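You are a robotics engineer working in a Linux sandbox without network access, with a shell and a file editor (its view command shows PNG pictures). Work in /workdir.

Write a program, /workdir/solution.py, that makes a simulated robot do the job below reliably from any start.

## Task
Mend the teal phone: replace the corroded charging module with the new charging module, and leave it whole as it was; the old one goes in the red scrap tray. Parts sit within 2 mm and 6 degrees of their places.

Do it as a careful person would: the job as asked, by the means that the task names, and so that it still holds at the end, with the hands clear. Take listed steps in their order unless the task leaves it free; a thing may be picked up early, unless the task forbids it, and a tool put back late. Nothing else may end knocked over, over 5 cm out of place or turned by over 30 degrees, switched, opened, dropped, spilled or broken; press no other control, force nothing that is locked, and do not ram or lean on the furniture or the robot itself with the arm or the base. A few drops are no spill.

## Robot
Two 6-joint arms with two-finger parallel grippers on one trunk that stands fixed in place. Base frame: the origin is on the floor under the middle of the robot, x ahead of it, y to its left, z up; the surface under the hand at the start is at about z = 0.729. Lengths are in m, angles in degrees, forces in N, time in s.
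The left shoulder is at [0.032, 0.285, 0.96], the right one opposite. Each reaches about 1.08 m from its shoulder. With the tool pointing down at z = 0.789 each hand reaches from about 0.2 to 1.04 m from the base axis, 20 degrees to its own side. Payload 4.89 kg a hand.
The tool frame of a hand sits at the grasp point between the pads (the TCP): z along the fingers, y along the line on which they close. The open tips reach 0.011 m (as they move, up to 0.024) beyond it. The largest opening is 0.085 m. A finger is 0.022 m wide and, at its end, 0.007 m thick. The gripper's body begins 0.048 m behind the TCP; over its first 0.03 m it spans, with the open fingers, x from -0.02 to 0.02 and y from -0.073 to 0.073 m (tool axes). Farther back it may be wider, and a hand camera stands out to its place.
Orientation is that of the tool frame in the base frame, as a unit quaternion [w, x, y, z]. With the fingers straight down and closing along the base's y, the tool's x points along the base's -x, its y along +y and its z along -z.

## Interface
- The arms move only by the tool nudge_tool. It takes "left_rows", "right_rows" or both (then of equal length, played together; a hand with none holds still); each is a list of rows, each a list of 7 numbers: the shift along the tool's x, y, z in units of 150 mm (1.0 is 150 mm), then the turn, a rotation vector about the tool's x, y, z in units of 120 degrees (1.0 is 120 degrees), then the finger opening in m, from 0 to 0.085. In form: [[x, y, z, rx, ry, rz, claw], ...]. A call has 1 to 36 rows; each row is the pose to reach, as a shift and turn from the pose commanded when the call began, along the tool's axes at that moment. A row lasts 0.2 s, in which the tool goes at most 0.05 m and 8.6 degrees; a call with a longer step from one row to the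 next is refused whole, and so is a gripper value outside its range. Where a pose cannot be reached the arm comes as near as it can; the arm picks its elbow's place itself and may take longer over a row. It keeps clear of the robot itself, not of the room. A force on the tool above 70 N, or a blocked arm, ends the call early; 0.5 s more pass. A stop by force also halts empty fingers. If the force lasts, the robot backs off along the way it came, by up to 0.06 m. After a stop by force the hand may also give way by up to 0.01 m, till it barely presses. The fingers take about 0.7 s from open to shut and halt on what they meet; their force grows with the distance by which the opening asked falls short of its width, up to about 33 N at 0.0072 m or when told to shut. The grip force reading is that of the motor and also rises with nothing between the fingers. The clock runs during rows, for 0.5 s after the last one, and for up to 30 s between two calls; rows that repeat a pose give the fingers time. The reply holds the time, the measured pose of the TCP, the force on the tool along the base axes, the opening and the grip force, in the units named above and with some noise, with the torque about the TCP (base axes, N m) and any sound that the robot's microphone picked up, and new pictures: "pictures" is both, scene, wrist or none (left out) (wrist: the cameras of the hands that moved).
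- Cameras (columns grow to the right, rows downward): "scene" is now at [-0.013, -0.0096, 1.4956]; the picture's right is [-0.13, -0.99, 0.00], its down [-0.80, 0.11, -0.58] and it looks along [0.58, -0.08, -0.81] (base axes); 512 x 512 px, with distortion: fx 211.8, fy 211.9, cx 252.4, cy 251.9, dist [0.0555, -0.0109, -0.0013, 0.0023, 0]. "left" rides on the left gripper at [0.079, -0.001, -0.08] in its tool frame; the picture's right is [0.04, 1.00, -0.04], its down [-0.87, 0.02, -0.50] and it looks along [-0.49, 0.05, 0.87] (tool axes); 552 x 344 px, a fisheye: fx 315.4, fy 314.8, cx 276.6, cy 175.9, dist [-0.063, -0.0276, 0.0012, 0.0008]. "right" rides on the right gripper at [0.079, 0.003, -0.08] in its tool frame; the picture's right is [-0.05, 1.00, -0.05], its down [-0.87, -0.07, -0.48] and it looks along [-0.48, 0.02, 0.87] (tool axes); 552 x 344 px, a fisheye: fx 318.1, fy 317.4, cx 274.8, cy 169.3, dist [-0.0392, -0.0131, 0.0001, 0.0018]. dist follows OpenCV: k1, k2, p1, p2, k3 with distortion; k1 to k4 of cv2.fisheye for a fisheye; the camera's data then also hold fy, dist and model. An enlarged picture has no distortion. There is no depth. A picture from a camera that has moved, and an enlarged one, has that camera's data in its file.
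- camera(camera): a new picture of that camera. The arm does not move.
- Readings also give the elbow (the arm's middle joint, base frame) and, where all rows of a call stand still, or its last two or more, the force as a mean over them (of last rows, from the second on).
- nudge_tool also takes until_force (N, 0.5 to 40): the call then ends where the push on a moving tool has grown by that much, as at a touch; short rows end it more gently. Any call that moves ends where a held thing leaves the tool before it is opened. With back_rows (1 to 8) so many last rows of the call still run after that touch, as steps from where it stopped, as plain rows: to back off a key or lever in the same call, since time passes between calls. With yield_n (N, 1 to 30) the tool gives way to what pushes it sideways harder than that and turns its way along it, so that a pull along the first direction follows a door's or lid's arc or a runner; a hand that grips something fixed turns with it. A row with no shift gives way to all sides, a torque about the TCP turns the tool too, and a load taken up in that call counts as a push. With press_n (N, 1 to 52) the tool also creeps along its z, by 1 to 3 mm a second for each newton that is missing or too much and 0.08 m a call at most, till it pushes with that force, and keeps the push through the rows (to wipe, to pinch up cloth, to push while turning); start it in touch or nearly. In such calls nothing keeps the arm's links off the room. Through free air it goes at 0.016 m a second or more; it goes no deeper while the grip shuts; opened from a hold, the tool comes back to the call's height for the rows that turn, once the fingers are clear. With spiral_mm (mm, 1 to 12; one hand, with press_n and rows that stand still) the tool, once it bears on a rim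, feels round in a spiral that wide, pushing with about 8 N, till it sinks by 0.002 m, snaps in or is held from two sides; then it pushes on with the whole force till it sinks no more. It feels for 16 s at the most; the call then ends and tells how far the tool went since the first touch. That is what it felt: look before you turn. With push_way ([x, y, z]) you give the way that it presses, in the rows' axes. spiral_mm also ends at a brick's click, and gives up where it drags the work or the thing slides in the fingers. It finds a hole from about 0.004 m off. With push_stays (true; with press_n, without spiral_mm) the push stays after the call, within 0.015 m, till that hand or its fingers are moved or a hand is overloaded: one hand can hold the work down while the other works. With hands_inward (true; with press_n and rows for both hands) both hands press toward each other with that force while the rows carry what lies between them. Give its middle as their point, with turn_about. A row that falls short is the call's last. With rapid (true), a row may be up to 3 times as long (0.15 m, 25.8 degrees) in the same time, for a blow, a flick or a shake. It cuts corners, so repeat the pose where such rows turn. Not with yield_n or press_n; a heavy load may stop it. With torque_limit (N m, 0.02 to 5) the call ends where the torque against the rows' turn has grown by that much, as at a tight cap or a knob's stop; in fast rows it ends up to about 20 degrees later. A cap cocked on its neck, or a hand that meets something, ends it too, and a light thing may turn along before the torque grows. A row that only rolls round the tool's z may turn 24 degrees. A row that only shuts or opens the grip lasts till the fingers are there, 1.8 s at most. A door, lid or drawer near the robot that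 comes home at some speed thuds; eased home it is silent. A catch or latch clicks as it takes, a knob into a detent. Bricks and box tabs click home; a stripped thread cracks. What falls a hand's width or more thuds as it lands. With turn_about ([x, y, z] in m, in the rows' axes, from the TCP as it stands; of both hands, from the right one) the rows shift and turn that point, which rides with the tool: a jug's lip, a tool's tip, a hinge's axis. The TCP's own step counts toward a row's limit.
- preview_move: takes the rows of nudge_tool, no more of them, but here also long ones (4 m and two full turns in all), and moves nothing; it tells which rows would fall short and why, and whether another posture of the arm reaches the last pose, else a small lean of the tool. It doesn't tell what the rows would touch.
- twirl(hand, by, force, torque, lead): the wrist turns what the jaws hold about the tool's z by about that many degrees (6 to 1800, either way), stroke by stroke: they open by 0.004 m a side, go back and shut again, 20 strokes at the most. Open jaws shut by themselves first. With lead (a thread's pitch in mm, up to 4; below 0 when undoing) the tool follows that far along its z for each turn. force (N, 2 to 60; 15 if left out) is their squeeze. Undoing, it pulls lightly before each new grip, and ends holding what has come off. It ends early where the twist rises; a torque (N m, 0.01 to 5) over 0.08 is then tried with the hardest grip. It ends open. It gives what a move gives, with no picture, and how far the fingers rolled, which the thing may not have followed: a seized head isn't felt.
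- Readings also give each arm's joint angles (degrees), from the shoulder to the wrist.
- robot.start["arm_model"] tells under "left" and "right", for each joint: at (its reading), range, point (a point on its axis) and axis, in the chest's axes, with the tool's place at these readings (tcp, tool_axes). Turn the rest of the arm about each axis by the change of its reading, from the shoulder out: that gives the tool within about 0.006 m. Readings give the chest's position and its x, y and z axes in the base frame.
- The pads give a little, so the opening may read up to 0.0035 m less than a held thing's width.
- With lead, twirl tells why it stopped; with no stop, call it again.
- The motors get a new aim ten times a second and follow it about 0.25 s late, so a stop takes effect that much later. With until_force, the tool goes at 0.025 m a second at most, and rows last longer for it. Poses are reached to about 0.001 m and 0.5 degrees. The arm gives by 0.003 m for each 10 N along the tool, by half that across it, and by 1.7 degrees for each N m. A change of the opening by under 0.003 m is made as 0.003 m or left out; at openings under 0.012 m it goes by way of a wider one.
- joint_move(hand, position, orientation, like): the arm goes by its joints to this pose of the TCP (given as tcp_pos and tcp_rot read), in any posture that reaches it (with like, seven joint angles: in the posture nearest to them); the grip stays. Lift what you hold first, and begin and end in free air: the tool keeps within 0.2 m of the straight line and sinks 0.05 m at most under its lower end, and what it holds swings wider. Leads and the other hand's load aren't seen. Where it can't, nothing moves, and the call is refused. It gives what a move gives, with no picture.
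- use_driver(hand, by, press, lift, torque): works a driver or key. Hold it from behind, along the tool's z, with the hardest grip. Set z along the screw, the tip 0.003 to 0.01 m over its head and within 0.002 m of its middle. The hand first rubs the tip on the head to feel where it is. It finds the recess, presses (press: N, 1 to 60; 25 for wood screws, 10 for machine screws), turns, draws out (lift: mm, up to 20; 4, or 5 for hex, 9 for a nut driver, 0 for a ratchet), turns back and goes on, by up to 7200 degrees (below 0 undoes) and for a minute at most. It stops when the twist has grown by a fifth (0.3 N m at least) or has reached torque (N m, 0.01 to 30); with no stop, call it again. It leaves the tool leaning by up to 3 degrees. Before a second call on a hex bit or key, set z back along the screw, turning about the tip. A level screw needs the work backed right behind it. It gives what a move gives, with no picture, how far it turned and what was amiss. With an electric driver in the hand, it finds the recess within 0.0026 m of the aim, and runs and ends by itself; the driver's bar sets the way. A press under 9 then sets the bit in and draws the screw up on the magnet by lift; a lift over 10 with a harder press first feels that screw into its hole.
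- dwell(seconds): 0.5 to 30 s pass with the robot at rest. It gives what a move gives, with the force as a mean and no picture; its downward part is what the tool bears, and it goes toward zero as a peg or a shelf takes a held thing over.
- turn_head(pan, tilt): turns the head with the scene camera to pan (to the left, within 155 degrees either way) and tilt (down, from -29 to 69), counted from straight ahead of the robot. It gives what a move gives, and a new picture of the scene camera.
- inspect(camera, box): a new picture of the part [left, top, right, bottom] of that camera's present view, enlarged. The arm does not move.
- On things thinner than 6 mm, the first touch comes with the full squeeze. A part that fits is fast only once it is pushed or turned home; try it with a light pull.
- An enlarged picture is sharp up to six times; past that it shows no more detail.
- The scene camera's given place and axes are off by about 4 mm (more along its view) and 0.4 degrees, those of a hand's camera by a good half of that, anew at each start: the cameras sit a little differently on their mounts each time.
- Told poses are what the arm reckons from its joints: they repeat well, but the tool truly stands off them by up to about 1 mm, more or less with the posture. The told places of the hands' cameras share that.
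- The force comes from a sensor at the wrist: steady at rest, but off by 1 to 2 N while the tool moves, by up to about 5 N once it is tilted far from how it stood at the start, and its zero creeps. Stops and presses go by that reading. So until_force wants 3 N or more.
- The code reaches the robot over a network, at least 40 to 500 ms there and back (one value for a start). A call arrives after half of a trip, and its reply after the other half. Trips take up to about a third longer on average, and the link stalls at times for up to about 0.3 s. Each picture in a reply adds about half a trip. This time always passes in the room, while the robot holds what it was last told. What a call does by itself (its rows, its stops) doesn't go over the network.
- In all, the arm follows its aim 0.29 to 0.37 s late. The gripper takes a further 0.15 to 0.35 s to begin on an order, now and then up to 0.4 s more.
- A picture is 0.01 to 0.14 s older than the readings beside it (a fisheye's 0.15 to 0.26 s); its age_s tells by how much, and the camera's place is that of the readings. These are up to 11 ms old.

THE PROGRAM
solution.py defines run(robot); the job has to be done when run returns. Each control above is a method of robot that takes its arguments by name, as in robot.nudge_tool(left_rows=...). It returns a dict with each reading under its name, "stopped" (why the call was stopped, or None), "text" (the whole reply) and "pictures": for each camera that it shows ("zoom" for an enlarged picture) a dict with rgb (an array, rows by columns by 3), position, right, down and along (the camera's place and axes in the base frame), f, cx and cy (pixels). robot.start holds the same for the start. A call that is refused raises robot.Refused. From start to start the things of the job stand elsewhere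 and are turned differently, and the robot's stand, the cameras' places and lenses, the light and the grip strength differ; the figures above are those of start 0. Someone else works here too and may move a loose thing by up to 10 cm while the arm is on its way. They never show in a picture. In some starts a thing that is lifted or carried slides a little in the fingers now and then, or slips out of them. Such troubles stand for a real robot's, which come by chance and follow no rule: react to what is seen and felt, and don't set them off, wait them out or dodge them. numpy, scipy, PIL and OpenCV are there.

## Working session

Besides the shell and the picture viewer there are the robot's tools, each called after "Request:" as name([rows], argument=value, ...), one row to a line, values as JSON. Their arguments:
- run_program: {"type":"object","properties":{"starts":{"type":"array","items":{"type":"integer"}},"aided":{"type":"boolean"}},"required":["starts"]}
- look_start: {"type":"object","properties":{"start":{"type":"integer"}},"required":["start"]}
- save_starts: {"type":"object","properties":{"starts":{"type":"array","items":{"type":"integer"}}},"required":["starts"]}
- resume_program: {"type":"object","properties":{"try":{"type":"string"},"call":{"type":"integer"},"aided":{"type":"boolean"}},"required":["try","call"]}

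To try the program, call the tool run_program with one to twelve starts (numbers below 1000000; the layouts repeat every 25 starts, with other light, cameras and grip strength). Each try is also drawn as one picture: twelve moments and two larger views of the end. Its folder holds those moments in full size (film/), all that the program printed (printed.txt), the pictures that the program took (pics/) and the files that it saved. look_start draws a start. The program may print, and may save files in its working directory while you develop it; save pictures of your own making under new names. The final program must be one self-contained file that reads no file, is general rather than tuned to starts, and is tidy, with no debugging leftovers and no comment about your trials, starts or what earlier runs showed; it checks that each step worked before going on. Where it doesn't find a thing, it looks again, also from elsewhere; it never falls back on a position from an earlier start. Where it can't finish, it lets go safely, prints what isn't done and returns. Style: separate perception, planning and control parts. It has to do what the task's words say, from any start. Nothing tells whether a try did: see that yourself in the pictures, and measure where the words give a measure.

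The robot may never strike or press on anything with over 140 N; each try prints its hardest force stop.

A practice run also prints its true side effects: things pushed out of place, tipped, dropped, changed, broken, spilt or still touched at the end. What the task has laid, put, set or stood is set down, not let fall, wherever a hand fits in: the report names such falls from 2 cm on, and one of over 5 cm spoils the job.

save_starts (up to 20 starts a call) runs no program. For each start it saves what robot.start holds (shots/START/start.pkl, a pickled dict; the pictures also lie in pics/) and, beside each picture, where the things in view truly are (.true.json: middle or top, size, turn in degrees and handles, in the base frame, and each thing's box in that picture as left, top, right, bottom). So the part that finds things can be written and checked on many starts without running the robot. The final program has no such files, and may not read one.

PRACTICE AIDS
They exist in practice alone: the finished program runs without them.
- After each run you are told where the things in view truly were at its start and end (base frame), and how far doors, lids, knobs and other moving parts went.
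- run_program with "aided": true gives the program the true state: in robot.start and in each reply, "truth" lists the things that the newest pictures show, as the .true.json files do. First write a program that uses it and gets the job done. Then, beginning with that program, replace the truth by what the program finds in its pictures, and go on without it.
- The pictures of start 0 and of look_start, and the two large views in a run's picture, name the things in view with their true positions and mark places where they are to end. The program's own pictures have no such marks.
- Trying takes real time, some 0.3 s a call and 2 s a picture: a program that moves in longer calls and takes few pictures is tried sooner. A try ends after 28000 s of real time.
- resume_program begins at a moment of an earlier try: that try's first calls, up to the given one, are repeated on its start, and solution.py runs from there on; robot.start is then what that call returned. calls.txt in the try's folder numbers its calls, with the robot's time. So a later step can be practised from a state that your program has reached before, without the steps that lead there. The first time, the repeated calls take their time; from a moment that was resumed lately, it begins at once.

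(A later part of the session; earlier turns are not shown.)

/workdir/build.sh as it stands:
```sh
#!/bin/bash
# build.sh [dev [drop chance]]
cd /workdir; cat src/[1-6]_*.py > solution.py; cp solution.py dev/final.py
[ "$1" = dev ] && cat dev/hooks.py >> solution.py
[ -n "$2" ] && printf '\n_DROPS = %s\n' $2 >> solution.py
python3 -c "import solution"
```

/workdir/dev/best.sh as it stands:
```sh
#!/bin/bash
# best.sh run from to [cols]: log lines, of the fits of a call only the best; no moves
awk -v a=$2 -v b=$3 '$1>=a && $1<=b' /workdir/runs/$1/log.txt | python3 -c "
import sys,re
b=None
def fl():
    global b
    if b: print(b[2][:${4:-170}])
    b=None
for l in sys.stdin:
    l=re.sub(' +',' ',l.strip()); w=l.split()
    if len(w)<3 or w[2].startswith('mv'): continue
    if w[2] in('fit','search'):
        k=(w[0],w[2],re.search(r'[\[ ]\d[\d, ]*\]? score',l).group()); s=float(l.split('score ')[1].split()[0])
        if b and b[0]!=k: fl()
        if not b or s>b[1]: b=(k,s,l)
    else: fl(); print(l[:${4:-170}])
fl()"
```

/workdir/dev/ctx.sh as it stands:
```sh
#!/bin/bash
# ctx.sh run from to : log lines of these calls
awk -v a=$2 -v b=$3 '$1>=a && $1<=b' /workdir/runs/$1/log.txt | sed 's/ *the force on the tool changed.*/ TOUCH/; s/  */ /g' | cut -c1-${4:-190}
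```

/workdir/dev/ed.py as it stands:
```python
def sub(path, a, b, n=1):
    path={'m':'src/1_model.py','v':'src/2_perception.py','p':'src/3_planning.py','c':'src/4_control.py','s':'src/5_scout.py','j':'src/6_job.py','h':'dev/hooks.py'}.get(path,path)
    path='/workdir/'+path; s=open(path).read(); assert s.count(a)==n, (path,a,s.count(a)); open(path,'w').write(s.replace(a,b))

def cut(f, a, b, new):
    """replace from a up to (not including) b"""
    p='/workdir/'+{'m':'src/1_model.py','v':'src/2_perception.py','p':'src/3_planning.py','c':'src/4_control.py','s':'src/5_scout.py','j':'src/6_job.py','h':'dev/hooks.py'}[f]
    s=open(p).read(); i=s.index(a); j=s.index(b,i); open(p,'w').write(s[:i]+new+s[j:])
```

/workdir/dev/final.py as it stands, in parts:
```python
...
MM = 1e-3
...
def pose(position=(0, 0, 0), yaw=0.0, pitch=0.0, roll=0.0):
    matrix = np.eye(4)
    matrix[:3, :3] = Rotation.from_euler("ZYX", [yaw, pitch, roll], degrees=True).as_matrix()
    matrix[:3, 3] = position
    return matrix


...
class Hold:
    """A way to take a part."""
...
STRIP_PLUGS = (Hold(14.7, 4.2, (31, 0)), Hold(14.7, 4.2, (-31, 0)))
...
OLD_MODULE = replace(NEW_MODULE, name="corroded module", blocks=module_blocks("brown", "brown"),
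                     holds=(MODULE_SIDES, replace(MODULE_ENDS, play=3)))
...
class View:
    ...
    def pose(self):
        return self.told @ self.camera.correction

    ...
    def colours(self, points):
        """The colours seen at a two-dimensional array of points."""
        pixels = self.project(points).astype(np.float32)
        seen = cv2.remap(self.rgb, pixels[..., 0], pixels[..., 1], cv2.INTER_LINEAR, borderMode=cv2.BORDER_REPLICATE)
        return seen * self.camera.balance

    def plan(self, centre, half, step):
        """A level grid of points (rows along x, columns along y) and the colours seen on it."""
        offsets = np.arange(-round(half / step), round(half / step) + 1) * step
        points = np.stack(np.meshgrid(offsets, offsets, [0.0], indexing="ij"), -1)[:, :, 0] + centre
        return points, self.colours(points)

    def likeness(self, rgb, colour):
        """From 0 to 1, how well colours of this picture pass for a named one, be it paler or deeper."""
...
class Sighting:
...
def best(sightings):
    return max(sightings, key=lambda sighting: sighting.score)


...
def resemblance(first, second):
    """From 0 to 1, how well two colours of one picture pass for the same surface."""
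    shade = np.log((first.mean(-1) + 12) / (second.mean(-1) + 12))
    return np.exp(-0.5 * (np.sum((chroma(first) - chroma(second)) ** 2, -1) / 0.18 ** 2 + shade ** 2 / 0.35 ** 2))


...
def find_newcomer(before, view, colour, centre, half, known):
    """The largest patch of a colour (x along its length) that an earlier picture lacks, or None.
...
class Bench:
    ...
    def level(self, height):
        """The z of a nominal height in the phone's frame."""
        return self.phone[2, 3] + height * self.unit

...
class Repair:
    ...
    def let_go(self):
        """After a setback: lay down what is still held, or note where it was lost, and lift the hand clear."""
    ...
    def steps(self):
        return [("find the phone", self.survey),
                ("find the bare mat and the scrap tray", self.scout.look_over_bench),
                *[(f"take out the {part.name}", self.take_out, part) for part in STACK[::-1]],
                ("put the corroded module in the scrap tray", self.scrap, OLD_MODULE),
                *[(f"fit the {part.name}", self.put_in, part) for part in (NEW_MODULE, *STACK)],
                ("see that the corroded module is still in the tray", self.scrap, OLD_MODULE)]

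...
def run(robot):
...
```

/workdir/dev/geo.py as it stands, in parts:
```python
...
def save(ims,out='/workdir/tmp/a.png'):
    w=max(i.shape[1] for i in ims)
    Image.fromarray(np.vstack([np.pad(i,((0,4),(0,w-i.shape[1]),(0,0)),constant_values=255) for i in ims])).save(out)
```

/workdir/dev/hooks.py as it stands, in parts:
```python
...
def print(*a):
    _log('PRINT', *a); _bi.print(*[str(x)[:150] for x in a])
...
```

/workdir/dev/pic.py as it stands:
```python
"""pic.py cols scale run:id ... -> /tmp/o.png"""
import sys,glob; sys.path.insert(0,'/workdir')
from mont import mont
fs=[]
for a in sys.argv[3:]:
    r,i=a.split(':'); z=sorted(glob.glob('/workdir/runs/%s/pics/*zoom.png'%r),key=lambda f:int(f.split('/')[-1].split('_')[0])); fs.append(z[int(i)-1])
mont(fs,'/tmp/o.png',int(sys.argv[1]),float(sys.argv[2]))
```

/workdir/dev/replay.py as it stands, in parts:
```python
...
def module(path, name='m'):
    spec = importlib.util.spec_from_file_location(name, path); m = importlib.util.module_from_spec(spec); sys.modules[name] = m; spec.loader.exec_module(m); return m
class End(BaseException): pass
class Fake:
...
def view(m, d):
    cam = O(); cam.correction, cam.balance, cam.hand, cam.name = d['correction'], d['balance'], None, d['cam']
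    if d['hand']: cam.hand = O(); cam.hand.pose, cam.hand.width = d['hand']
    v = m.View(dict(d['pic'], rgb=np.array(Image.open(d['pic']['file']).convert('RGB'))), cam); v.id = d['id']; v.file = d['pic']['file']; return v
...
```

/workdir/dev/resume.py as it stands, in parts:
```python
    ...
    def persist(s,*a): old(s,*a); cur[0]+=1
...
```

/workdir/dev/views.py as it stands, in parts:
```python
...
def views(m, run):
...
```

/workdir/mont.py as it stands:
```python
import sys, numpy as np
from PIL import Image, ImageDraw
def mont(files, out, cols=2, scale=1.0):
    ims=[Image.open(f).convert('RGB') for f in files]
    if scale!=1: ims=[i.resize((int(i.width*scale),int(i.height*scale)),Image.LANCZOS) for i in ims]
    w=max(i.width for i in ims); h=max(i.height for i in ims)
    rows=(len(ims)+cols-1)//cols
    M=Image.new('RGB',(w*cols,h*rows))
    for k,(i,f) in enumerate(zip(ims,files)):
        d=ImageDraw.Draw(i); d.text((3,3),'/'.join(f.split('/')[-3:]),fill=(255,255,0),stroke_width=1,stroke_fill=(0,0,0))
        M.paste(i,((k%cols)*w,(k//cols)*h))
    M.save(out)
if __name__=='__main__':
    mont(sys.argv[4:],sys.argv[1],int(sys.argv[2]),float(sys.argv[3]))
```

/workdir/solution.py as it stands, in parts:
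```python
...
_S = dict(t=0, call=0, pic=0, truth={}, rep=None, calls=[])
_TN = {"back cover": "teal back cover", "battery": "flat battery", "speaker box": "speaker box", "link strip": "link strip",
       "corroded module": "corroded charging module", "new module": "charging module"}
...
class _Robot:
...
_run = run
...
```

```bash
cd /workdir && cat > /tmp/e.py <<'E'
from ed import sub, cut
sub('m', '''holds=STRIP_PLUGS[:1], spare_holds=STRIP_PLUGS[1:], relay=STRIP_PLUGS,
    press_opening=63, press_yaw=90)''', '''holds=STRIP_PLUGS[:1], relay=STRIP_PLUGS, press_opening=63, press_yaw=90,
    spare_holds=(STRIP_PLUGS[1], *(Hold(9.5, 5.0, at, yaw=90) for at in product((34.85, -34.85), (5.5, -5.5)))))''')
sub('j', 'ATTEMPTS = 10', 'ATTEMPTS = 12')
cut('j', '''def run(robot):''', '''    with suppress(Setback):
        repair.let_go()
        repair.hand''', '''def run(robot):
    repair = Repair(robot)
    remaining = repair.steps()
    while remaining:
        _, step, *arguments = remaining[0]
        try:
            repair.persist(step, *arguments)
        except Setback as setback:
            # Once the corroded module is out, the phone can be built up first; the last step comes back to it.
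            if step != repair.scrap or OLD_MODULE in repair.bench.fitted or len(remaining) == 1:
                print(f"Stopped: {setback}. Not done: {'; '.join(name for name, *_ in remaining)}.")
                break
        remaining.pop(0)
    else:
        print("The phone is mended and the corroded module lies in the scrap tray.")
''')
sub('j', '"see that the corroded module is still in the tray"', '"see that the corroded module lies in the scrap tray"')
E
PYTHONPATH=dev python3 /tmp/e.py && python3 dev/resume.py -n 1 025_start51:267 >/dev/null
```

```text
(no output)
```

Request:
resume_program(try="025_start51", call=272, aided=true)

```text
start 51: the program ran to its end; ended at 747 s after 91 calls; force stops 0; side effects: none; picture: runs/033_start51/film.png
truly, at the start (base frame, m): phone body middle [0.671, -0.045, 0.765], turned -90.0 degrees; charging module middle [0.6, -0.148, 0.752], turned -95.0 degrees; teal back cover middle [0.671, -0.045, 0.769], turned -90.0 degrees; scrap top [0.671, -0.291, 0.746], turned 170.0 degrees; red scrap tray middle [0.671, -0.291, 0.752], turned 170.0 degrees; port repair parts board middle [0.673, -0.022, 0.742], turned -95.0 degrees; phone holder middle [0.671, -0.045, 0.752], turned -90.0 degrees
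truly, at the end (base frame, m): phone body middle [0.671, -0.045, 0.765], turned -90.0 degrees; charging module middle [0.624, -0.045, 0.766], turned -90.0 degrees; link strip middle [0.67, -0.045, 0.767], turned -90.0 degrees; speaker box middle [0.458, -0.203, 0.739], turned -90.0 degrees; flat battery middle [0.469, 0.061, 0.738], turned -90.0 degrees; teal back cover middle [0.421, -0.074, 0.74], turned -90.0 degrees; corroded charging module middle [0.676, -0.296, 0.748], turned -99.0 degrees; scrap top [0.671, -0.291, 0.746], turned 170.0 degrees; red scrap tray middle [0.671, -0.291, 0.752], turned 170.0 degrees; phone holder middle [0.671, -0.045, 0.752], turned -90.0 degrees; port repair parts board middle [0.673, -0.022, 0.742], turned -95.0 degrees; label feeder middle [0.594, 0.719, 0.772], turned -101.0 degrees
Trying again: the fingers do not get down beside the link strip
Trying again: the fingers do not get down beside the link strip
Trying again: the fingers do not get down beside the link strip
Trying again: the link strip does not lie in its seat
The phone is mended and the corroded module lies in the scrap tray.
```

```bash
cd /workdir && ls runs | tail -3 && dev/best.sh 033_start51 36 91 175 | grep -v search; n=$(grep "does not lie in its seat" runs/033_start51/log.txt | awk '{print $1}'); dev/ctx.sh 033_start51 $((n-12)) $n 130 | grep mv
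```

```text
031_start51
032_start53
033_start51
36 637.4 -carry
38 641.8 fit link strip [7] score 0.84 seat (-311.7 -161.5 13.0 | 0.1 0.0 0.8) chg (0.3 0.1 0.0 | -0.0 0.1 0.9) vs truth [-0.11 0.31 -0.03] yaw 0.2 tilt 0
38 641.8 slide link strip (0.3 0.1 0.0 | -0.0 0.1 0.9)
38 641.8 -lower
42 651.0 rest 0.3
46 659.8 fit link strip [8] score 0.90 seat (-312.1 -160.4 -29.4 | 0.0 -0.1 -0.1) chg (-0.2 0.4 -0.5 | 0.2 -0.3 -0.1) vs truth [-0.51 0.43 -0.52] yaw 0.1 tilt 0
46 659.8 -grasp link strip
52 673.2 -carry
54 678.2 fit link strip [9] score 0.95 seat (-0.1 0.3 14.6 | 0.4 0.6 0.1) chg (-0.1 -0.1 0.7 | 0.4 0.3 0.0) vs truth [-0.64 0.36 -0.46] yaw 0.4 tilt 0
54 678.2 slide link strip (-0.1 -0.1 0.7 | 0.4 0.3 0.0)
54 678.2 -lower
58 685.9 rest -0.8
62 692.0 fit link strip [10] score 0.96 seat (-0.1 0.5 1.0 | 1.3 -0.5 0.4) chg (-0.3 0.6 0.6 | 1.4 -0.6 0.3) vs truth [-0.62 0.61 -1.07] yaw 0.4 tilt 0
62 692.0 PRINT Trying again: the link strip does not lie in its seat
62 692.0 -let_go
62 692.0 == put_in link strip
64 694.3 fit link strip [11] score 0.94 seat (-0.0 0.7 1.3 | 1.3 -0.4 0.4) chg (0.1 0.2 0.3 | 0.0 -0.4 0.4) vs truth [-0.53 0.79 -0.79] yaw 0.4 tilt 0
64 694.3 -grasp link strip
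70 706.3 -carry
72 708.1 fit link strip [12] score 0.95 seat (-0.3 -0.6 12.7 | 0.0 -0.7 -0.2) chg (-0.2 -0.4 -0.5 | 0.1 -0.7 -0.2) vs truth [-0.76 0.5 -1.38] yaw 0.1 tilt 1
72 708.1 slide link strip (-0.2 -0.4 -0.5 | 0.1 -0.7 -0.2)
72 708.1 -lower
76 715.9 rest -0.7
80 722.0 fit link strip [13] score 0.96 seat (-0.1 0.5 0.9 | 0.2 -0.1 0.1) chg (-0.0 0.2 0.5 | 0.2 0.1 0.3) vs truth [-0.61 0.63 -1.2 ] yaw 0.3 tilt 0
80 722.0 -press_home link strip
83 731.5 proud 1.3
89 741.8 proud 0.2
90 743.0 PRINT The phone is mended and the corroded module lies in the scrap tray.
90 743.0 -let_go
91 747.2 real 138 s cpu 2 s pics 13
 50 669.6 mv tip (-282.6 -160.0 -24.4 | -0.2 -0.1 0.5) err [ 0.07 -0.13 -0.29] w 14.4/13.4 g 4 f [ 0.3 -0.2 1.1] 
 51 671.6 mv tip (-282.6 -160.0 -24.4 | -0.2 -0.1 0.5) err [ 0.07 -0.13 -0.29] w 14.4/9.4 g 22 f [0.3 0.1 0.9] 
 52 673.2 mv tip (-282.4 -160.1 -16.7 | -0.2 -0.1 0.5) err [-0.13 -0.03 0.01] w 14.4/9.4 g 22 f [0.2 0.1 0. ] 
 53 678.2 mv tip (29.5 0.7 18.8 | -0.2 0.2 0.6) err [-0.11 -0.35 -0.08] w 14.4/9.4 g 21 f [-0.2 0. 0.5] 
 55 679.9 mv tip (29.5 -0.3 18.7 | -0.6 -0.3 0.6) err [0.04 0.59 0.05] w 14.4/9.4 g 22 f [0.1 0.2 0.4] 
 56 681.7 mv F tip (29.6 0.2 9.7 | -0.6 -0.3 0.6) err [-0.06 0.09 0.02] w 14.4/9.4 g 21 f [0.2 0.2 1.1] 
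 57 684.2 mv F tip (29.8 0.1 5.0 | -0.6 -0.3 0.6) err [-0.26 0.19 0. ] w 14.4/9.4 g 22 f [0.1 0.1 1.7] ): TOUCH
 58 685.9 mv F tip (29.8 0.1 4.9 | -0.6 -0.3 0.6) err [-0.26 0.19 0. ] w 14.4/9.4 g 22 f [0.3 0.2 2.1] ): TOUCH
 59 687.8 mv tip (29.8 0.1 5.3 | -0.6 -0.3 0.6) err [-0.26 0.19 -0.2 ] w 20.4/20.4 g 0 f [0.2 0. 1.7] 
 60 689.2 mv tip (29.5 0.2 20.0 | -0.6 -0.3 0.6) err [0.04 0.09 0.24] w 20.4/20.4 g 0 f [-0.1 -0.1 0.2] 
 61 692.0 mv tip (29.6 -0.9 30.7 | -0.2 -0.3 0.1) err [0.32 0.73 0.14] w 30.4/30.4 g 0 f [0. 0. 0.] 
```

```bash
cd /workdir && cp -r src old/src_033 && ./build.sh dev 0.8 && tail -2 solution.py
```

```text
_DROPS = 0.8
```

Request:
run_program(starts=[75,76,77,78,79,80,81,82,83,84], aided=true)

```text
start 75: the program ran to its end; ended at 1402 s after 628 calls; force stops 0; side effects: none; picture: runs/034_start75/film.png
truly, at the start (base frame, m): phone body middle [0.61, 0.039, 0.76], turned -108.0 degrees; charging module middle [0.57, -0.068, 0.746], turned -83.0 degrees; teal back cover middle [0.61, 0.039, 0.764], turned -108.0 degrees; scrap top [0.636, -0.201, 0.741], turned 148.0 degrees; red scrap tray middle [0.636, -0.201, 0.747], turned 148.0 degrees; port repair parts board middle [0.63, 0.058, 0.736], turned -91.0 degrees; phone holder middle [0.61, 0.039, 0.747], turned -108.0 degrees; port repair leaflet middle [0.898, 0.04, 0.862], turned -94.0 degrees
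truly, at the end (base frame, m): phone body middle [0.61, 0.038, 0.76], turned -107.0 degrees; charging module middle [0.564, 0.053, 0.761], turned -107.0 degrees; link strip middle [0.354, -0.099, 0.736], turned -109.0 degrees; speaker box middle [0.429, 0.136, 0.733], turned -108.0 degrees; flat battery middle [0.42, -0.137, 0.733], turned -107.0 degrees; teal back cover middle [0.393, 0.062, 0.735], turned -108.0 degrees; corroded charging module middle [0.64, -0.191, 0.743], turned 170.0 degrees; scrap top [0.637, -0.201, 0.741], turned 147.0 degrees; red scrap tray middle [0.637, -0.201, 0.747], turned 147.0 degrees
Trying again: TEST DROP: the held thing left the tool
Trying again: TEST DROP: the held thing left the tool
Trying again: TEST DROP: the held thing left the tool
Trying again: TEST DROP: the held thing left the tool
Trying again: TEST DROP: the held thing left the tool
Trying again: TEST DROP: the held thing left the tool
Trying again: the link strip is not to be seen
Trying again: the link strip is not to be seen
Trying again: the link strip is not to be seen
Trying again: the link strip is not to be seen
Trying again: the link strip is not to be seen
Trying again: the link strip is not to be seen
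Trying again: the link strip is not to be seen
Trying again: the link strip is not to be seen
Trying again: the link strip is not to be seen
Trying again: the link strip is not to be seen
Stopped: the link strip is not to be seen. Not done: fit the link strip; fit the speaker box; fit the battery; fit the back cover; see that the corrod

start 76: the program ran to its end; ended at 1052 s after 515 calls; force stops 0; side effects: none; picture: runs/034_start76/film.png
truly, at the start (base frame, m): phone body middle [0.671, -0.045, 0.765], turned -90.0 degrees; charging module middle [0.6, -0.148, 0.752], turned -95.0 degrees; teal back cover middle [0.671, -0.045, 0.769], turned -90.0 degrees; scrap top [0.671, -0.291, 0.746], turned 170.0 degrees; red scrap tray middle [0.671, -0.291, 0.752], turned 170.0 degrees; port repair parts board middle [0.673, -0.022, 0.742], turned -95.0 degrees; phone holder middle [0.671, -0.045, 0.752], turned -90.0 degrees
truly, at the end (base frame, m): phone body middle [0.671, -0.045, 0.765], turned -90.0 degrees; charging module middle [0.624, -0.046, 0.766], turned -90.0 degrees; teal back cover middle [0.671, -0.045, 0.769], turned -90.0 degrees; corroded charging module middle [0.669, -0.283, 0.748], turned 90.0 degrees; scrap top [0.672, -0.291, 0.746], turned 170.0 degrees; red scrap tray middle [0.672, -0.291, 0.752], turned 170.0 degrees; phone holder middle [0.671, -0.045, 0.752], turned -90.0 degrees; port repair parts board middle [0.673, -0.022, 0.742], turned -95.0 degrees; label feeder middle [0.594, 0.719, 0.772], turned -101.0 degrees
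Trying again: TEST DROP: the held thing left the tool
Trying again: TEST DROP: the held thing left the tool
Trying again: TEST DROP: the held thing left the tool
Trying again: TEST DROP: the held thing left the tool
Trying again: TEST DROP: the held thing left the tool
Trying again: the fingers did not close on the new module
Trying again: something lies on the mat where the part was to go
Trying again: TEST DROP: the held thing left the tool
Trying again: the fingers do not get down beside the overturned link strip
Trying again: TEST DROP: the held thing left the tool
The phone is mended and the corroded module lies in the scrap tray.

start 77: the program ran to its end; ended at 965 s after 485 calls; force stops 0; side effects: none; picture: runs/034_start77/film.png
truly, at the start (base frame, m): phone body middle [0.656, 0.054, 0.755], turned -78.0 degrees; charging module middle [0.6, -0.086, 0.741], turned -86.0 degrees; teal back cover middle [0.656, 0.054, 0.758], turned -78.0 degrees; scrap top [0.7, -0.172, 0.735], turned 151.0 degrees; red scrap tray middle [0.7, -0.172, 0.741], turned 151.0 degrees; phone holder middle [0.656, 0.054, 0.741], turned -78.0 degrees; port repair parts board middle [0.652, 0.052, 0.731], turned -86.0 degrees; port repair leaflet middle [0.919, 0.07, 0.856], turned -83.0 degrees
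truly, at the end (base frame, m): phone body middle [0.656, 0.054, 0.755], turned -78.0 degrees; charging module middle [0.609, 0.044, 0.755], turned -78.0 degrees; teal back cover middle [0.656, 0.054, 0.758], turned -78.0 degrees; corroded charging module middle [0.702, -0.176, 0.737], turned -115.0 degrees; scrap top [0.7, -0.172, 0.735], turned 151.0 degrees; red scrap tray middle [0.7, -0.172, 0.741], turned 151.0 degrees
Trying again: TEST DROP: the held thing left the tool
Trying again: stopped in row 7 (right hand): the held thing left the tool; the commanded pose is now the measured one
Trying again: TEST DROP: the held thing left the tool
Trying again: TEST DROP: the held thing left the tool
Trying again: TEST DROP: the held thing left the tool
Trying again: the corroded module has shifted in the fingers
Trying again: TEST DROP: the held thing left the tool
Trying again: TEST DROP: the held thing left the tool
Trying again: TEST DROP: the held thing left the tool
Trying again: TEST DROP: the held thing left the tool
Trying again: TEST DROP: the held thing left the tool
The phone is mended and the corroded module lies in the scrap tray.

start 78: the program ran to its end; ended at 803 s after 452 calls; force stops 0; side effects: none; picture: runs/034_start78/film.png
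truly, at the start (base frame, m): phone body middle [0.69, 0.018, 0.768], turned -81.0 degrees; charging module middle [0.639, -0.098, 0.756], turned -115.0 degrees; teal back cover middle [0.69, 0.018, 0.772], turned -81.0 degrees; scrap top [0.7, -0.202, 0.75], turned -52.0 degrees; red scrap tray middle [0.7, -0.202, 0.756], turned -52.0 degrees; phone holder middle [0.69, 0.018, 0.755], turned -81.0 degrees; port repair parts board middle [0.695, 0.033, 0.746], turned -87.0 degrees
truly, at the end (base frame, m): phone body middle [0.691, 0.018, 0.768], turned -81.0 degrees; charging module middle [0.646, 0.012, 0.769], turned -81.0 degrees; teal back cover middle [0.691, 0.018, 0.772], turned -81.0 degrees; corroded charging module middle [0.703, -0.205, 0.752], turned -140.0 degrees; scrap top [0.7, -0.202, 0.75], turned -52.0 degrees; red scrap tray middle [0.7, -0.202, 0.756], turned -52.0 degrees
Trying again: TEST DROP: the held thing left the tool
Trying again: TEST DROP: the held thing left the tool
Trying again: TEST DROP: the held thing left the tool
Trying again: TEST DROP: the held thing left the tool
Trying again: TEST DROP: the held thing left the tool
Trying again: TEST DROP: the held thing left the tool
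Trying again: TEST DROP: the held thing left the tool
Trying again: TEST DROP: the held thing left the tool
Trying again: TEST DROP: the held thing left the tool
Trying again: TEST DROP: the held thing left the tool
The phone is mended and the corroded module lies in the scrap tray.

start 79: the program ran to its end; ended at 721 s after 394 calls; force stops 0; side effects: none; picture: runs/034_start79/film.png
truly, at the start (base frame, m): phone body middle [0.61, 0.043, 0.766], turned -72.0 degrees; charging module middle [0.564, -0.101, 0.753], turned -92.0 degrees; teal back cover middle [0.61, 0.043, 0.769], turned -72.0 degrees; scrap top [0.632, -0.192, 0.747], turned -91.0 degrees; phone holder middle [0.61, 0.043, 0.753], turned -72.0 degrees; port repair parts board middle [0.629, 0.031, 0.743], turned -92.0 degrees; red scrap tray middle [0.632, -0.192, 0.753], turned -91.0 degrees; port repair leaflet middle [0.902, 0.029, 0.868], turned -91.0 degrees
truly, at the end (base frame, m): phone body middle [0.611, 0.043, 0.766], turned -72.0 degrees; charging module middle [0.566, 0.029, 0.767], turned -72.0 degrees; teal back cover middle [0.611, 0.043, 0.769], turned -72.0 degrees; corroded charging module middle [0.63, -0.195, 0.749], turned 180.0 degrees; scrap top [0.633, -0.192, 0.747], turned -91.0 degrees; red scrap tray middle [0.633, -0.192, 0.753], turned -91.0 degrees
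Trying again: TEST DROP: the held thing left the tool
Trying again: TEST DROP: the held thing left the tool
Trying again: TEST DROP: the held thing left the tool
Trying again: TEST DROP: the held thing left the tool
Trying again: TEST DROP: the held thing left the tool
Trying again: TEST DROP: the held thing left the tool
Trying again: TEST DROP: the held thing left the tool
The phone is mended and the corroded module lies in the scrap tray.

start 80: the program ran to its end; ended at 738 s after 407 calls; force stops 0; side effects: none; picture: runs/034_start80/film.png
truly, at the start (base frame, m): phone body middle [0.729, -0.086, 0.751], turned -75.0 degrees; charging module middle [0.664, -0.222, 0.738], turned 105.0 degrees; teal back cover middle [0.729, -0.086, 0.754], turned -75.0 degrees; scrap top [0.751, -0.34, 0.732], turned -171.0 degrees; red scrap tray middle [0.751, -0.34, 0.738], turned -171.0 degrees; phone holder middle [0.729, -0.086, 0.738], turned -75.0 degrees; port repair parts board middle [0.738, -0.101, 0.728], turned -94.0 degrees
truly, at the end (base frame, m): phone body middle [0.729, -0.086, 0.751], turned -75.0 degrees; charging module middle [0.685, -0.098, 0.752], turned -75.0 degrees; teal back cover middle [0.729, -0.086, 0.754], turned -75.0 degrees; corroded charging module middle [0.744, -0.332, 0.734], turned 90.0 degrees; scrap top [0.751, -0.34, 0.732], turned -171.0 degrees; red scrap tray middle [0.751, -0.34, 0.738], turned -171.0 degrees; phone holder middle [0.729, -0.086, 0.738], turned -75.0 degrees; port repair parts board middle [0.738, -0.101, 0.728], turned -94.0 degrees
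Trying again: TEST DROP: the held thing left the tool
Trying again: TEST DROP: the held thing left the tool
Trying again: TEST DROP: the held thing left the tool
Trying again: TEST DROP: the held thing left the tool
Trying again: TEST DROP: the held thing left the tool
Trying again: the link strip does not lie in its seat
Trying again: TEST DROP: the held thing left the tool
Trying again: TEST DROP: the held thing left the tool
The phone is mended and the corroded module lies in the scrap tray.

start 81: the program ran to its end; ended at 881 s after 439 calls; force stops 0; side effects: none; picture: runs/034_start81/film.png
truly, at the start (base frame, m): phone body middle [0.631, 0.03, 0.758], turned -75.0 degrees; charging module middle [0.607, -0.09, 0.743], turned -102.0 degrees; teal back cover middle [0.631, 0.03, 0.761], turned -75.0 degrees; scrap top [0.697, -0.16, 0.737], turned 32.0 degrees; red scrap tray middle [0.697, -0.16, 0.743], turned 32.0 degrees; phone holder middle [0.631, 0.03, 0.744], turned -75.0 degrees; port repair parts board middle [0.657, 0.043, 0.733], turned -86.0 degrees; port repair leaflet middle [0.923, 0.036, 0.858], turned -87.0 degrees
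truly, at the end (base frame, m): phone body middle [0.631, 0.03, 0.758], turned -75.0 degrees; charging module middle [0.583, 0.017, 0.758], turned -75.0 degrees; teal back cover middle [0.631, 0.03, 0.761], turned -75.0 degrees; corroded charging module middle [0.691, -0.159, 0.739], turned 125.0 degrees; scrap top [0.697, -0.16, 0.737], turned 32.0 degrees; red scrap tray middle [0.697, -0.16, 0.743], turned 32.0 degrees
Trying again: TEST DROP: the held thing left the tool
Trying again: TEST DROP: the held thing left the tool
Trying again: TEST DROP: the held thing left the tool
Trying again: TEST DROP: the held thing left the tool
Trying again: the new module has shifted in the fingers
Trying again: TEST DROP: the held thing left the tool
Trying again: TEST DROP: the held thing left the tool
Trying again: TEST DROP: the held thing left the tool
The phone is mended and the corroded module lies in the scrap tray.

start 82: the program ran to its end; ended at 747 s after 425 calls; force stops 0; side effects: none; picture: runs/034_start82/film.png
truly, at the start (base frame, m): phone body middle [0.644, -0.036, 0.755], turned -102.0 degrees; charging module middle [0.589, -0.144, 0.741], turned -93.0 degrees; teal back cover middle [0.644, -0.036, 0.758], turned -102.0 degrees; scrap top [0.641, -0.247, 0.735], turned 4.0 degrees; red scrap tray middle [0.641, -0.247, 0.741], turned 4.0 degrees; phone holder middle [0.644, -0.036, 0.742], turned -102.0 degrees; port repair parts board middle [0.658, -0.02, 0.732], turned -93.0 degrees
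truly, at the end (base frame, m): phone body middle [0.644, -0.036, 0.755], turned -102.0 degrees; charging module middle [0.597, -0.027, 0.756], turned -102.0 degrees; teal back cover middle [0.644, -0.036, 0.758], turned -102.0 degrees; corroded charging module middle [0.635, -0.24, 0.737], turned 90.0 degrees; scrap top [0.642, -0.247, 0.735], turned 4.0 degrees; red scrap tray middle [0.642, -0.247, 0.741], turned 4.0 degrees; phone holder middle [0.644, -0.036, 0.742], turned -102.0 degrees; port repair parts board middle [0.658, -0.02, 0.732], turned -93.0 degrees
Trying again: TEST DROP: the held thing left the tool
Trying again: TEST DROP: the held thing left the tool
Trying again: TEST DROP: the held thing left the tool
Trying again: TEST DROP: the held thing left the tool
Trying again: TEST DROP: the held thing left the tool
Trying again: TEST DROP: the held thing left the tool
Trying again: TEST DROP: the held thing left the tool
Trying again: TEST DROP: the held thing left the tool
The phone is mended and the corroded module lies in the scrap tray.

start 83: the program ran to its end; ended at 2292 s after 972 calls; force stops 0; side effects: none; picture: runs/034_start83/film.png
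truly, at the start (base frame, m): phone body middle [0.675, -0.054, 0.754], turned -76.0 degrees; charging module middle [0.599, -0.167, 0.741], turned -89.0 degrees; teal back cover middle [0.675, -0.054, 0.758], turned -76.0 degrees; scrap top [0.688, -0.27, 0.735], turned 99.0 degrees; red scrap tray middle [0.688, -0.27, 0.741], turned 99.0 degrees; port repair parts board middle [0.671, -0.04, 0.731], turned -93.0 degrees; phone holder middle [0.675, -0.054, 0.741], turned -76.0 degrees
truly, at the end (base frame, m): phone body middle [0.676, -0.053, 0.754], turned -76.0 degrees; charging module middle [0.63, -0.065, 0.755], turned -76.0 degrees; teal back cover middle [0.676, -0.053, 0.758], turned -76.0 degrees; corroded charging module middle [0.685, -0.276, 0.737], turned -180.0 degrees; scrap top [0.688, -0.27, 0.735], turned 99.0 degrees; red scrap tray middle [0.688, -0.27, 0.741], turned 99.0 degrees; phone holder middle [0.676, -0.053, 0.741], turned -76.0 degrees; port repair parts board middle [0.671, -0.04, 0.731], turned -93.0 degrees
Trying again: TEST DROP: the held thing left the tool
Trying again: TEST DROP: the held thing left the tool
Trying again: TEST DROP: the held thing left the tool
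Trying again: TEST DROP: the held thing left the tool
Trying again: the new module does not lie flat
Trying again: the new module does not lie flat
Trying again: the new module does not lie flat
Trying again: the fingers do not get down beside the overturned new module
Trying again: TEST DROP: the held thing left the tool
Trying again: TEST DROP: the held thing left the tool
Trying again: the fingers do not get down beside the speaker box
Trying again: the fingers do not get down beside the speaker box
Trying again: the fingers do not get down beside the speaker box
Trying again: the fingers do not get down beside the speaker box
Trying again: the fingers do not get down beside the speaker box
Trying again: the fingers do not get down beside the speaker box
Trying again: the fingers do not get down beside the speaker box
Trying again: the fingers do not get down beside the speaker box
Trying again: TEST DROP: the held thing left the tool
The phone is mended and the corroded module lies in the scrap tray.

start 84: the program ran to its end; ended at 799 s after 415 calls; force stops 0; side effects: none; picture: runs/034_start84/film.png
truly, at the start (base frame, m): phone body middle [0.64, 0.074, 0.757], turned -92.0 degrees; charging module middle [0.621, -0.042, 0.743], turned -75.0 degrees; teal back cover middle [0.64, 0.074, 0.76], turned -92.0 degrees; scrap top [0.721, -0.122, 0.737], turned -103.0 degrees; red scrap tray middle [0.721, -0.122, 0.743], turned -103.0 degrees; phone holder middle [0.64, 0.074, 0.743], turned -92.0 degrees; port repair parts board middle [0.666, 0.088, 0.733], turned -83.0 degrees; port repair leaflet middle [0.931, 0.137, 0.859], turned -86.0 degrees
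truly, at the end (base frame, m): phone body middle [0.64, 0.074, 0.757], turned -92.0 degrees; charging module middle [0.593, 0.075, 0.757], turned -91.0 degrees; teal back cover middle [0.64, 0.074, 0.76], turned -92.0 degrees; corroded charging module middle [0.716, -0.129, 0.74], turned 160.0 degrees; scrap top [0.721, -0.122, 0.737], turned -103.0 degrees; red scrap tray middle [0.721, -0.122, 0.743], turned -103.0 degrees
Trying again: TEST DROP: the held thing left the tool
Trying again: TEST DROP: the held thing left the tool
Trying again: stopped in row 7 (right hand): the held thing left the tool; the commanded pose is now the measured one
Trying again: TEST DROP: the held thing left the tool
Trying again: TEST DROP: the held thing left the tool
Trying again: TEST DROP: the held thing left the tool
Trying again: TEST DROP: the held thing left the tool
The phone is mended and the corroded module lies in the scrap tray.
```

```bash
cd /workdir && grep newcomer runs/034_start75/log.txt | cut -c1-140 | head -5; echo; grep -E "newcomer|PRINT|-rake|-turn_over" runs/034_start83/log.txt | cut -c1-140 | sed -n 5,40p; cat > dev/newc.py <<'E'
"""newc.py run:id:colour ... : change masks of the head camera"""
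import sys; sys.path.insert(0,'/workdir/dev')
from views import *
m=module('/workdir/dev/final.py'); ims=[]
for a in sys.argv[1:]:
    r,i,col,x,y=a.split(':'); V,b=views(m,r); sc=[k for k in V if V[k]['cam']=='scene']; b4=view(m,V[sc[1]]); v=view(m,V[int(i)])
    grid,rgb=v.plan(np.array([float(x),float(y),b.level(-13)]),0.11,0.0015); e=b4.colours(grid)
    res=m.resemblance(rgb,e*np.median(rgb/(e+1),axis=(0,1))); lk=v.likeness(rgb,col); print(r,'changed',(res<.4).sum()*2.25,'like',((res<.4)&(lk>.65)).sum()*2.25)
    ims.append(cv2.resize(np.hstack([np.clip(rgb,0,255),np.dstack([(res<0.4)*255]+[(1-res)*255]*2),np.dstack([lk*255]*3)]).astype(np.uint8),None,fx=2,fy=2))
Image.fromarray(np.vstack(ims)).save('/tmp/o.png')
E
i=$(grep "newcomer link" runs/034_start75/log.txt | tail -1 | awk '{print $6}'); python3 dev/newc.py 034_start75:$i:orange:0.354:-0.099
```

```text
167 368.6   newcomer new module 34 None [0.57, -0.068, 0.746]
219 474.5   newcomer link strip 43 None [0.354, -0.099, 0.736]
255 557.4   newcomer link strip 61 None [0.354, -0.099, 0.736]
293 643.1   newcomer link strip 80 None [0.354, -0.099, 0.736]
331 735.3   newcomer link strip 99 None [0.354, -0.099, 0.736]

154 392.3 PRINT Trying again: TEST DROP: the held thing left the tool
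199 491.6   newcomer new module 39 None [0.599, -0.166, 0.741]
213 524.9 PRINT Trying again: TEST DROP: the held thing left the tool
223 546.9   newcomer new module 46 (599.6 -131.5 738.6 | -158.5 0.0 0.0) [0.608, -0.131, 0.748]
255 622.4  -rake new module
275 677.5   newcomer new module 66 (599.5 -131.2 738.6 | -157.1 0.0 0.0) [0.608, -0.131, 0.748]
315 776.1 PRINT Trying again: the new module does not lie flat
323 799.3   newcomer new module 90 (599.7 -130.9 738.6 | -158.3 0.0 0.0) [0.608, -0.131, 0.748]
353 865.7  -rake new module
371 912.4   newcomer new module 108 (600.6 -132.0 738.6 | 166.0 0.0 0.0) [0.598, -0.133, 0.753]
409 999.1 PRINT Trying again: the new module does not lie flat
417 1022.3   newcomer new module 131 (600.8 -132.0 738.6 | 165.4 0.0 0.0) [0.598, -0.133, 0.753]
451 1095.6  -rake new module
471 1147.6   newcomer new module 152 (598.4 -152.9 738.6 | 61.8 0.0 0.0) [0.602, -0.135, 0.753]
505 1230.0 PRINT Trying again: the new module does not lie flat
513 1251.3   newcomer new module 173 (606.6 -137.0 738.6 | 179.8 0.0 0.0) [0.602, -0.135, 0.753]
543 1317.8  -rake new module
562 1367.4   newcomer new module 192 (602.2 -148.0 738.6 | 126.7 0.0 0.0) [0.605, -0.155, 0.741]
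570 1386.6  -turn_over overturned new module
575 1399.0 PRINT Trying again: the fingers do not get down beside the overturned new module
580 1408.1  -turn_over overturned new module
649 1588.5 PRINT Trying again: TEST DROP: the held thing left the tool
657 1605.4   newcomer link strip 204 (575.1 -171.8 738.6 | -156.4 0.0 0.0) [0.546, -0.185, 0.738]
683 1653.8  -rake link strip
703 1711.8   newcomer link strip 221 (550.8 -213.5 738.6 | -149.9 0.0 0.0) [0.56, -0.218, 0.735]
741 1806.7 PRINT Trying again: TEST DROP: the held thing left the tool
752 1830.4 PRINT Trying again: the fingers do not get down beside the speaker box
760 1847.8 PRINT Trying again: the fingers do not get down beside the speaker box
768 1862.5 PRINT Trying again: the fingers do not get down beside the speaker box
776 1877.4 PRINT Trying again: the fingers do not get down beside the speaker box
781 1887.7  -rake speaker box
803 1945.6 PRINT Trying again: the fingers do not get down beside the speaker box
811 1963.2 PRINT Trying again: the fingers do not get down beside the speaker box
820 1980.3 PRINT Trying again: the fingers do not get down beside the speaker box
828 1995.0 PRINT Trying again: the fingers do not get down beside the speaker box
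833 2005.3  -rake speaker box
034_start75 changed 3192.75 like 499.5
```

View /tmp/o.png

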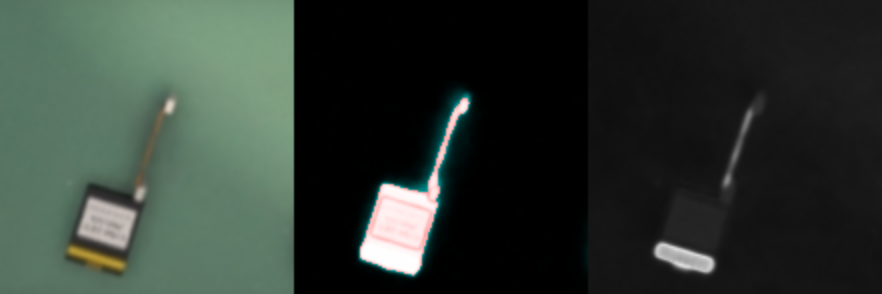

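```bash
cd /workdir && cat > /tmp/e.py <<'E'
from ed import sub, cut
sub('v', '"""The largest patch of a colour (x along its length) that an earlier picture lacks, or None.', '"""Of the patches that an earlier picture lacks, the one most like a colour (x along its length), or None.')
cut('v', '''    _, labels = cv2.conn''', '''def find_free_mat''', '''    count, labels = cv2.connectedComponents(changed.astype(np.uint8))
    likeness, patches = view.likeness(rgb, colour), []
    for label in range(1, count):
        points, marks = grid[labels == label], likeness[labels == label]
        if len(points) * (step / MM) ** 2 > 100 and (score := np.percentile(marks, 85)) > 0.4:
            length = np.linalg.eigh(np.cov(points[:, :2].T, aweights=marks ** 2))[1][:, 1]
            middle = np.average(points, axis=0, weights=marks ** 2)
            patches.append(Sighting(pose(middle, np.degrees(np.arctan2(length[1], length[0]))), score))
    return best(patches).pose if patches else None


''')
E
PYTHONPATH=dev python3 /tmp/e.py && ./build.sh dev && cat > dev/newc2.py <<'E'
"""replay runs; compare the recorded and the current find_newcomer with the truth"""
import sys; sys.path.insert(0,'/workdir/dev')
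from replay import *
new=module('/workdir/dev/final.py','new')
for run in sys.argv[1:]:
    run=os.path.abspath('/workdir/runs/'+run); m=module(run+'/solution.py','old'); m._DROPS=0; out=[]; old=m.find_newcomer; b0=new.best
    def f(*a):
        r=old(*a); sc=[]; new.best=lambda s:(sc.extend(round(float(x.score),2) for x in s),b0(s))[1]; n=new.find_newcomer(*a); new.best=b0
        p=sys._getframe(1).f_locals['part']; t=m._S['truth'].get(m._TN[p.name]); c=np.array(t[0]['centre']) if t else np.zeros(3)
        d=lambda r:None if r is None else ((r[:2,3]-c[:2])*1000).round().astype(int).tolist()
        out.append('%s %d %s old %s new %s %s %s'%(os.path.basename(run),m._S['call'],p.name,d(r),d(n),sorted(sc)[::-1],'' if t and t[1]==m._S['call'] else 'stale'))
        if len(out)>8: raise End()
        return r
    m.find_newcomer=f; os.chdir(tempfile.mkdtemp()); so=sys.stdout; sys.stdout=open(os.devnull,'w')
    try: m._run(m._Robot(Fake(run)))
    except End: pass
    sys.stdout=so; print('\n'.join(out),flush=True)
E
(python3 dev/newc2.py 034_start75 034_start76 034_start77 034_start78 034_start79 > /tmp/a.txt 2>&1 &  python3 dev/newc2.py 034_start83 034_start80 034_start81 034_start82 034_start84 > /tmp/b.txt 2>&1; wait); cat /tmp/a.txt /tmp/b.txt
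```

```text
034_start75 167 new module old None new None [] 
034_start75 219 link strip old None new [-4, -3] [0.42] 
034_start75 255 link strip old None new [-5, -3] [0.42] 
034_start75 293 link strip old None new [-4, -3] [0.41] 
034_start75 331 link strip old None new [-4, -3] [0.42] 
034_start75 367 link strip old None new [-4, -3] [0.42] 
034_start75 405 link strip old None new [-4, -3] [0.41] 
034_start75 443 link strip old None new [-4, -3] [0.41] 
034_start75 479 link strip old None new [-4, -3] [0.41] 
034_start76 120 link strip old None new None [] 
034_start76 180 new module old None new None [] 
034_start76 284 link strip old [17, -40] new [17, -40] [0.98] stale
034_start76 376 speaker box old [-6, 3] new [-6, 3] [1.0] 
034_start77 214 new module old None new None [] 
034_start77 419 back cover old [-3, 1] new [-1, 1] [0.96] 
034_start78 73 battery old None new None [] 
034_start78 195 new module old None new None [] 
034_start78 402 back cover old [-25, -5] new [-28, -5] [0.99] 
034_start79 57 battery old None new None [] 
034_start79 180 new module old None new None [] 
034_start83 88 speaker box old [-10, 3] new [-10, 3] [0.99] 
034_start83 199 new module old None new None [] 
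034_start83 223 new module old [-8, 0] new [-7, -1] [1.0, 0.44] 
034_start83 275 new module old [-9, 0] new [-7, 0] [0.99, 0.43] 
034_start83 323 new module old [-8, 0] new [-7, 0] [0.99, 0.44] 
034_start83 371 new module old [3, 1] new [1, 1] [1.0, 0.46] 
034_start83 417 new module old [3, 1] new [1, 1] [1.0, 0.46] 
034_start83 471 new module old [-4, -18] new [2, -8] [1.0] 
034_start83 513 new module old [5, -2] new [5, -2] [1.0, 0.45] 
034_start80 156 new module old None new None [] 
034_start80 362 back cover old [0, 2] new [1, 2] [0.98] 
034_start81 72 battery old [-22, -6] new [-22, -6] [1.0, 0.72] 
034_start81 192 new module old [-7, -12] new [-7, -12] [1.0, 0.91, 0.88] 
034_start82 157 new module old None new None [] 
034_start82 271 speaker box old [-3, -1] new [0, 3] [0.99] 
034_start84 183 corroded module old [-1, 3] new [1, 2] [1.0] 
034_start84 195 new module old None new None [] 
```

```bash
cd /workdir && sed -i 's/np.percentile(marks, 85)) > 0.4:/np.percentile(marks, 85)) > 0.33:/' src/2_perception.py && ./build.sh && awk 'length>120{print FILENAME": "FNR": "length}' src/*.py; python3 - <<'E'
import ast,re
src=open('/workdir/solution.py').read(); t=ast.parse(src); names=set()
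for n in ast.walk(t):
    if isinstance(n,(ast.FunctionDef,ast.ClassDef)): names.add(n.name)
    elif isinstance(n,ast.Name) and isinstance(n.ctx,ast.Store): names.add(n.id)
    elif isinstance(n,ast.Attribute) and isinstance(n.ctx,ast.Store): names.add(n.attr)
    elif isinstance(n,ast.alias): names.add(n.asname or n.name)
print('once:',[n for n in names if len(re.findall(r'\b%s\b'%n,src))<2])
for f in ast.walk(t):
    if isinstance(f,ast.FunctionDef):
        st={n.id for n in ast.walk(f) if isinstance(n,ast.Name) and isinstance(n.ctx,ast.Store)}|{a.arg for a in f.args.args}
        ld={n.id for n in ast.walk(f) if isinstance(n,ast.Name) and isinstance(n.ctx,ast.Load)}
        if st-ld-{'_','self'}: print(f.name,st-ld-{'_','self'})
E
sed -n '/# ---- the parts/,$p' src/5_scout.py; wc -l solution.py; ./build.sh dev
```

```text
src/2_perception.py: 269: 121
once: ['run']
    # ---- the parts

    def viewpoint(self, part, place, height):
        turn = (0, 45, -45)[self.vain_hunts % 3]
        hover = self.bench.hover(self.bench.hold(part, place), place, height) @ pose(yaw=turn)
        return hover if self.hand.can_turn_to(hover) else hover @ pose(yaw=180)

    def look_closely(self, part, place, margin):
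        bench = self.bench
        opening = bench.width(bench.hold(part, place)) + 0.016
        self.hand.travel(self.viewpoint(part, place, 0.025), bench.travel_level, opening)
        return self.wrist.look(apply(place, bench.shapes[part].surround(margin)))

    def confirm(self, part, place):
        """The exact pose of a part that lies within a few millimetres of a place, or None."""
        view = self.look_closely(part, place, 0.008)
        sighting = fit([view], self.bench.shapes[part], place, (3, 3, 1, 1.5, 1.5, 4),
                       sunk=self.bench.lies_in_seat(part, place) or self.bench.within_tray(place))
        return sighting.pose if sighting.score > FOUND else None

    def seek(self, part, near, half):
        """The pose of a part that lies in any way within a square round a place, or None."""
        bench, shape = self.bench, self.bench.shapes[part]
        if not bench.within_reach(near):
            return None
        near = pose(near[:3, 3], yaw_of(bench.phone))
        self.hand.travel(self.viewpoint(part, near, 0.11) @ pose((-0.04, 0, 0)), bench.travel_level, MAX_OPENING)
        wide = self.wrist.look(square(near[:3, 3], shape.radius / 2 + 0.08))
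        rough = recognise(wide, shape, near[:3, 3], half, bench.resting_levels(part))
        if rough.score < 0.3 or not bench.within_reach(rough.pose):
            return None
        close = self.look_closely(part, rough.pose, 0.015)
        place = fit_leaning([wide, close], shape, rough.pose, sunk=bench.lies_in_seat(part, rough.pose)).pose
        sighting = best(fit([close], shape, place, (2, 2, 1.5, 3, 3, 3), sunk)
                        for sunk in {False, bench.over_phone(place) or bench.within_tray(place)})
        if part in UNDERSIDES.values() and bench.over_phone(place) and part.blocks[0].colour == "black":
            return None                     # the clamps and the phone's frame pass for a plain black underside
        return sighting.pose if sighting.score > FOUND else None

    def newcomer(self, part):
        """Where the head camera sees something of a part's colour that was not there at first, or None."""
        self.hand.withdraw()
        view = self.scene.look(square(self.bench_centre(MAT_LEVEL), 0.33))
        place = find_newcomer(self.first_view, view, part.blocks[0].colour, self.bench_centre(BOARD_LEVEL + 8), 0.33,
                              self.bench.others(part))
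        return place if place is not None and self.bench.within_reach(place) else None

    def lookalikes(self, part):
        """The places at which the head camera sees something like a part."""
        shape, doubtful = self.bench.shapes[part], []
        for y, x in product((-0.11, 0.11, -0.33, 0.33), (0.0, -0.23)):
            self.hand.withdraw()
            centre = np.r_[self.bench.phone[:2, 3] + (x, y), self.bench.level(BOARD_LEVEL) + shape.height]
            sighting = search(self.scene.look(square(centre, 0.125 + shape.radius / 2)), shape, centre, 0.125)
            if sighting.score > 0.45:
                yield sighting.pose
            else:
                doubtful.append(sighting)
        for sighting in sorted(doubtful, key=lambda s: -s.score)[:3]:
            yield sighting.pose

    def hunt(self, part, last):
        """The side of a lost part that is up, and its pose."""
        if last is not None and (found := self.seek(part, last, 0.08)) is not None:
            return part, found
        underside, stray = UNDERSIDES[part], self.newcomer(part)
        rounds = [(part, [stray], 0.04), (underside, [stray], 0.04), (part, self.lookalikes(part), 0.08)]
        if stray is None or self.vain_hunts % 2:
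            rounds.append((underside, [last], 0.08))
        for side, places, half in rounds:
            for near in places:
                if near is not None and (found := self.seek(side, near, half)) is not None:
                    return side, found
        self.vain_hunts += 1
        raise Setback(f"the {part.name} is not to be seen") if stray is None else Stray(part, stray)

    def locate(self, part):
        """Find a part and note its place; returns the side of it that is up."""
        bench = self.bench
        side = UNDERSIDES[part] if UNDERSIDES[part] in bench.places else part
        last = bench.places.get(side)
        found = None if last is None else self.confirm(side, last)
        if found is None:
            side, found = self.hunt(part, last)
        if part == STRIP and abs(yaw_of(inv(last) @ found)) > 90:
            found = found @ pose(yaw=180)       # its ends look alike: keep it the way round that it was
        bench.note(side, found if tilt_of(found) > 2 else levelled(found))
        self.vain_hunts = 0
        return side

    def in_fingers(self, part, grip):
        """How a held part sits in the hand's frame, given how it last did, or None."""
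        shape, hand = self.bench.shapes[part], self.hand
        view = self.wrist.look(apply(hand.pose @ grip, shape.surround(0.012)))
        freedom = (np.array([(3, 0.7, 2), (1, 4, 1.5)]) @ np.abs(grip[:3, :3])).ravel()
        sighting = fit([view], shape, hand.pose @ grip, freedom)
        if sighting.score < 0.85:
            tips = pose((0, 0, -finger_reach(hand.width)))
            slides = [tips @ pose((x * MM, 0, 0), pitch=pitch) @ inv(tips)
                      for x in range(-9, 10, 3) for pitch in (0, -8, 8, -18, 18)]
            sighting = best([sighting] + [fit([view], shape, hand.pose @ slide @ grip, freedom) for slide in slides])
        return inv(hand.pose) @ sighting.pose if sighting.score > FOUND - 0.1 else None


1541 solution.py
```

```bash
cd /workdir; A=""; for r in 018_start0 018_start2 025_start54 025_start59 034_start75 034_start77 034_start79 034_start81 034_start84; do i=$(grep -m1 " leaflet" runs/$r/log.txt | awk '{print $4}'); [ -n "$i" ] && A="$A $r:$i"; done; echo $A; python3 dev/pic.py 3 0.9 $A
```

```text
018_start0:8 018_start2:8 025_start54:8 025_start59:8 034_start75:8 034_start77:8 034_start79:8 034_start81:8 034_start84:8
```

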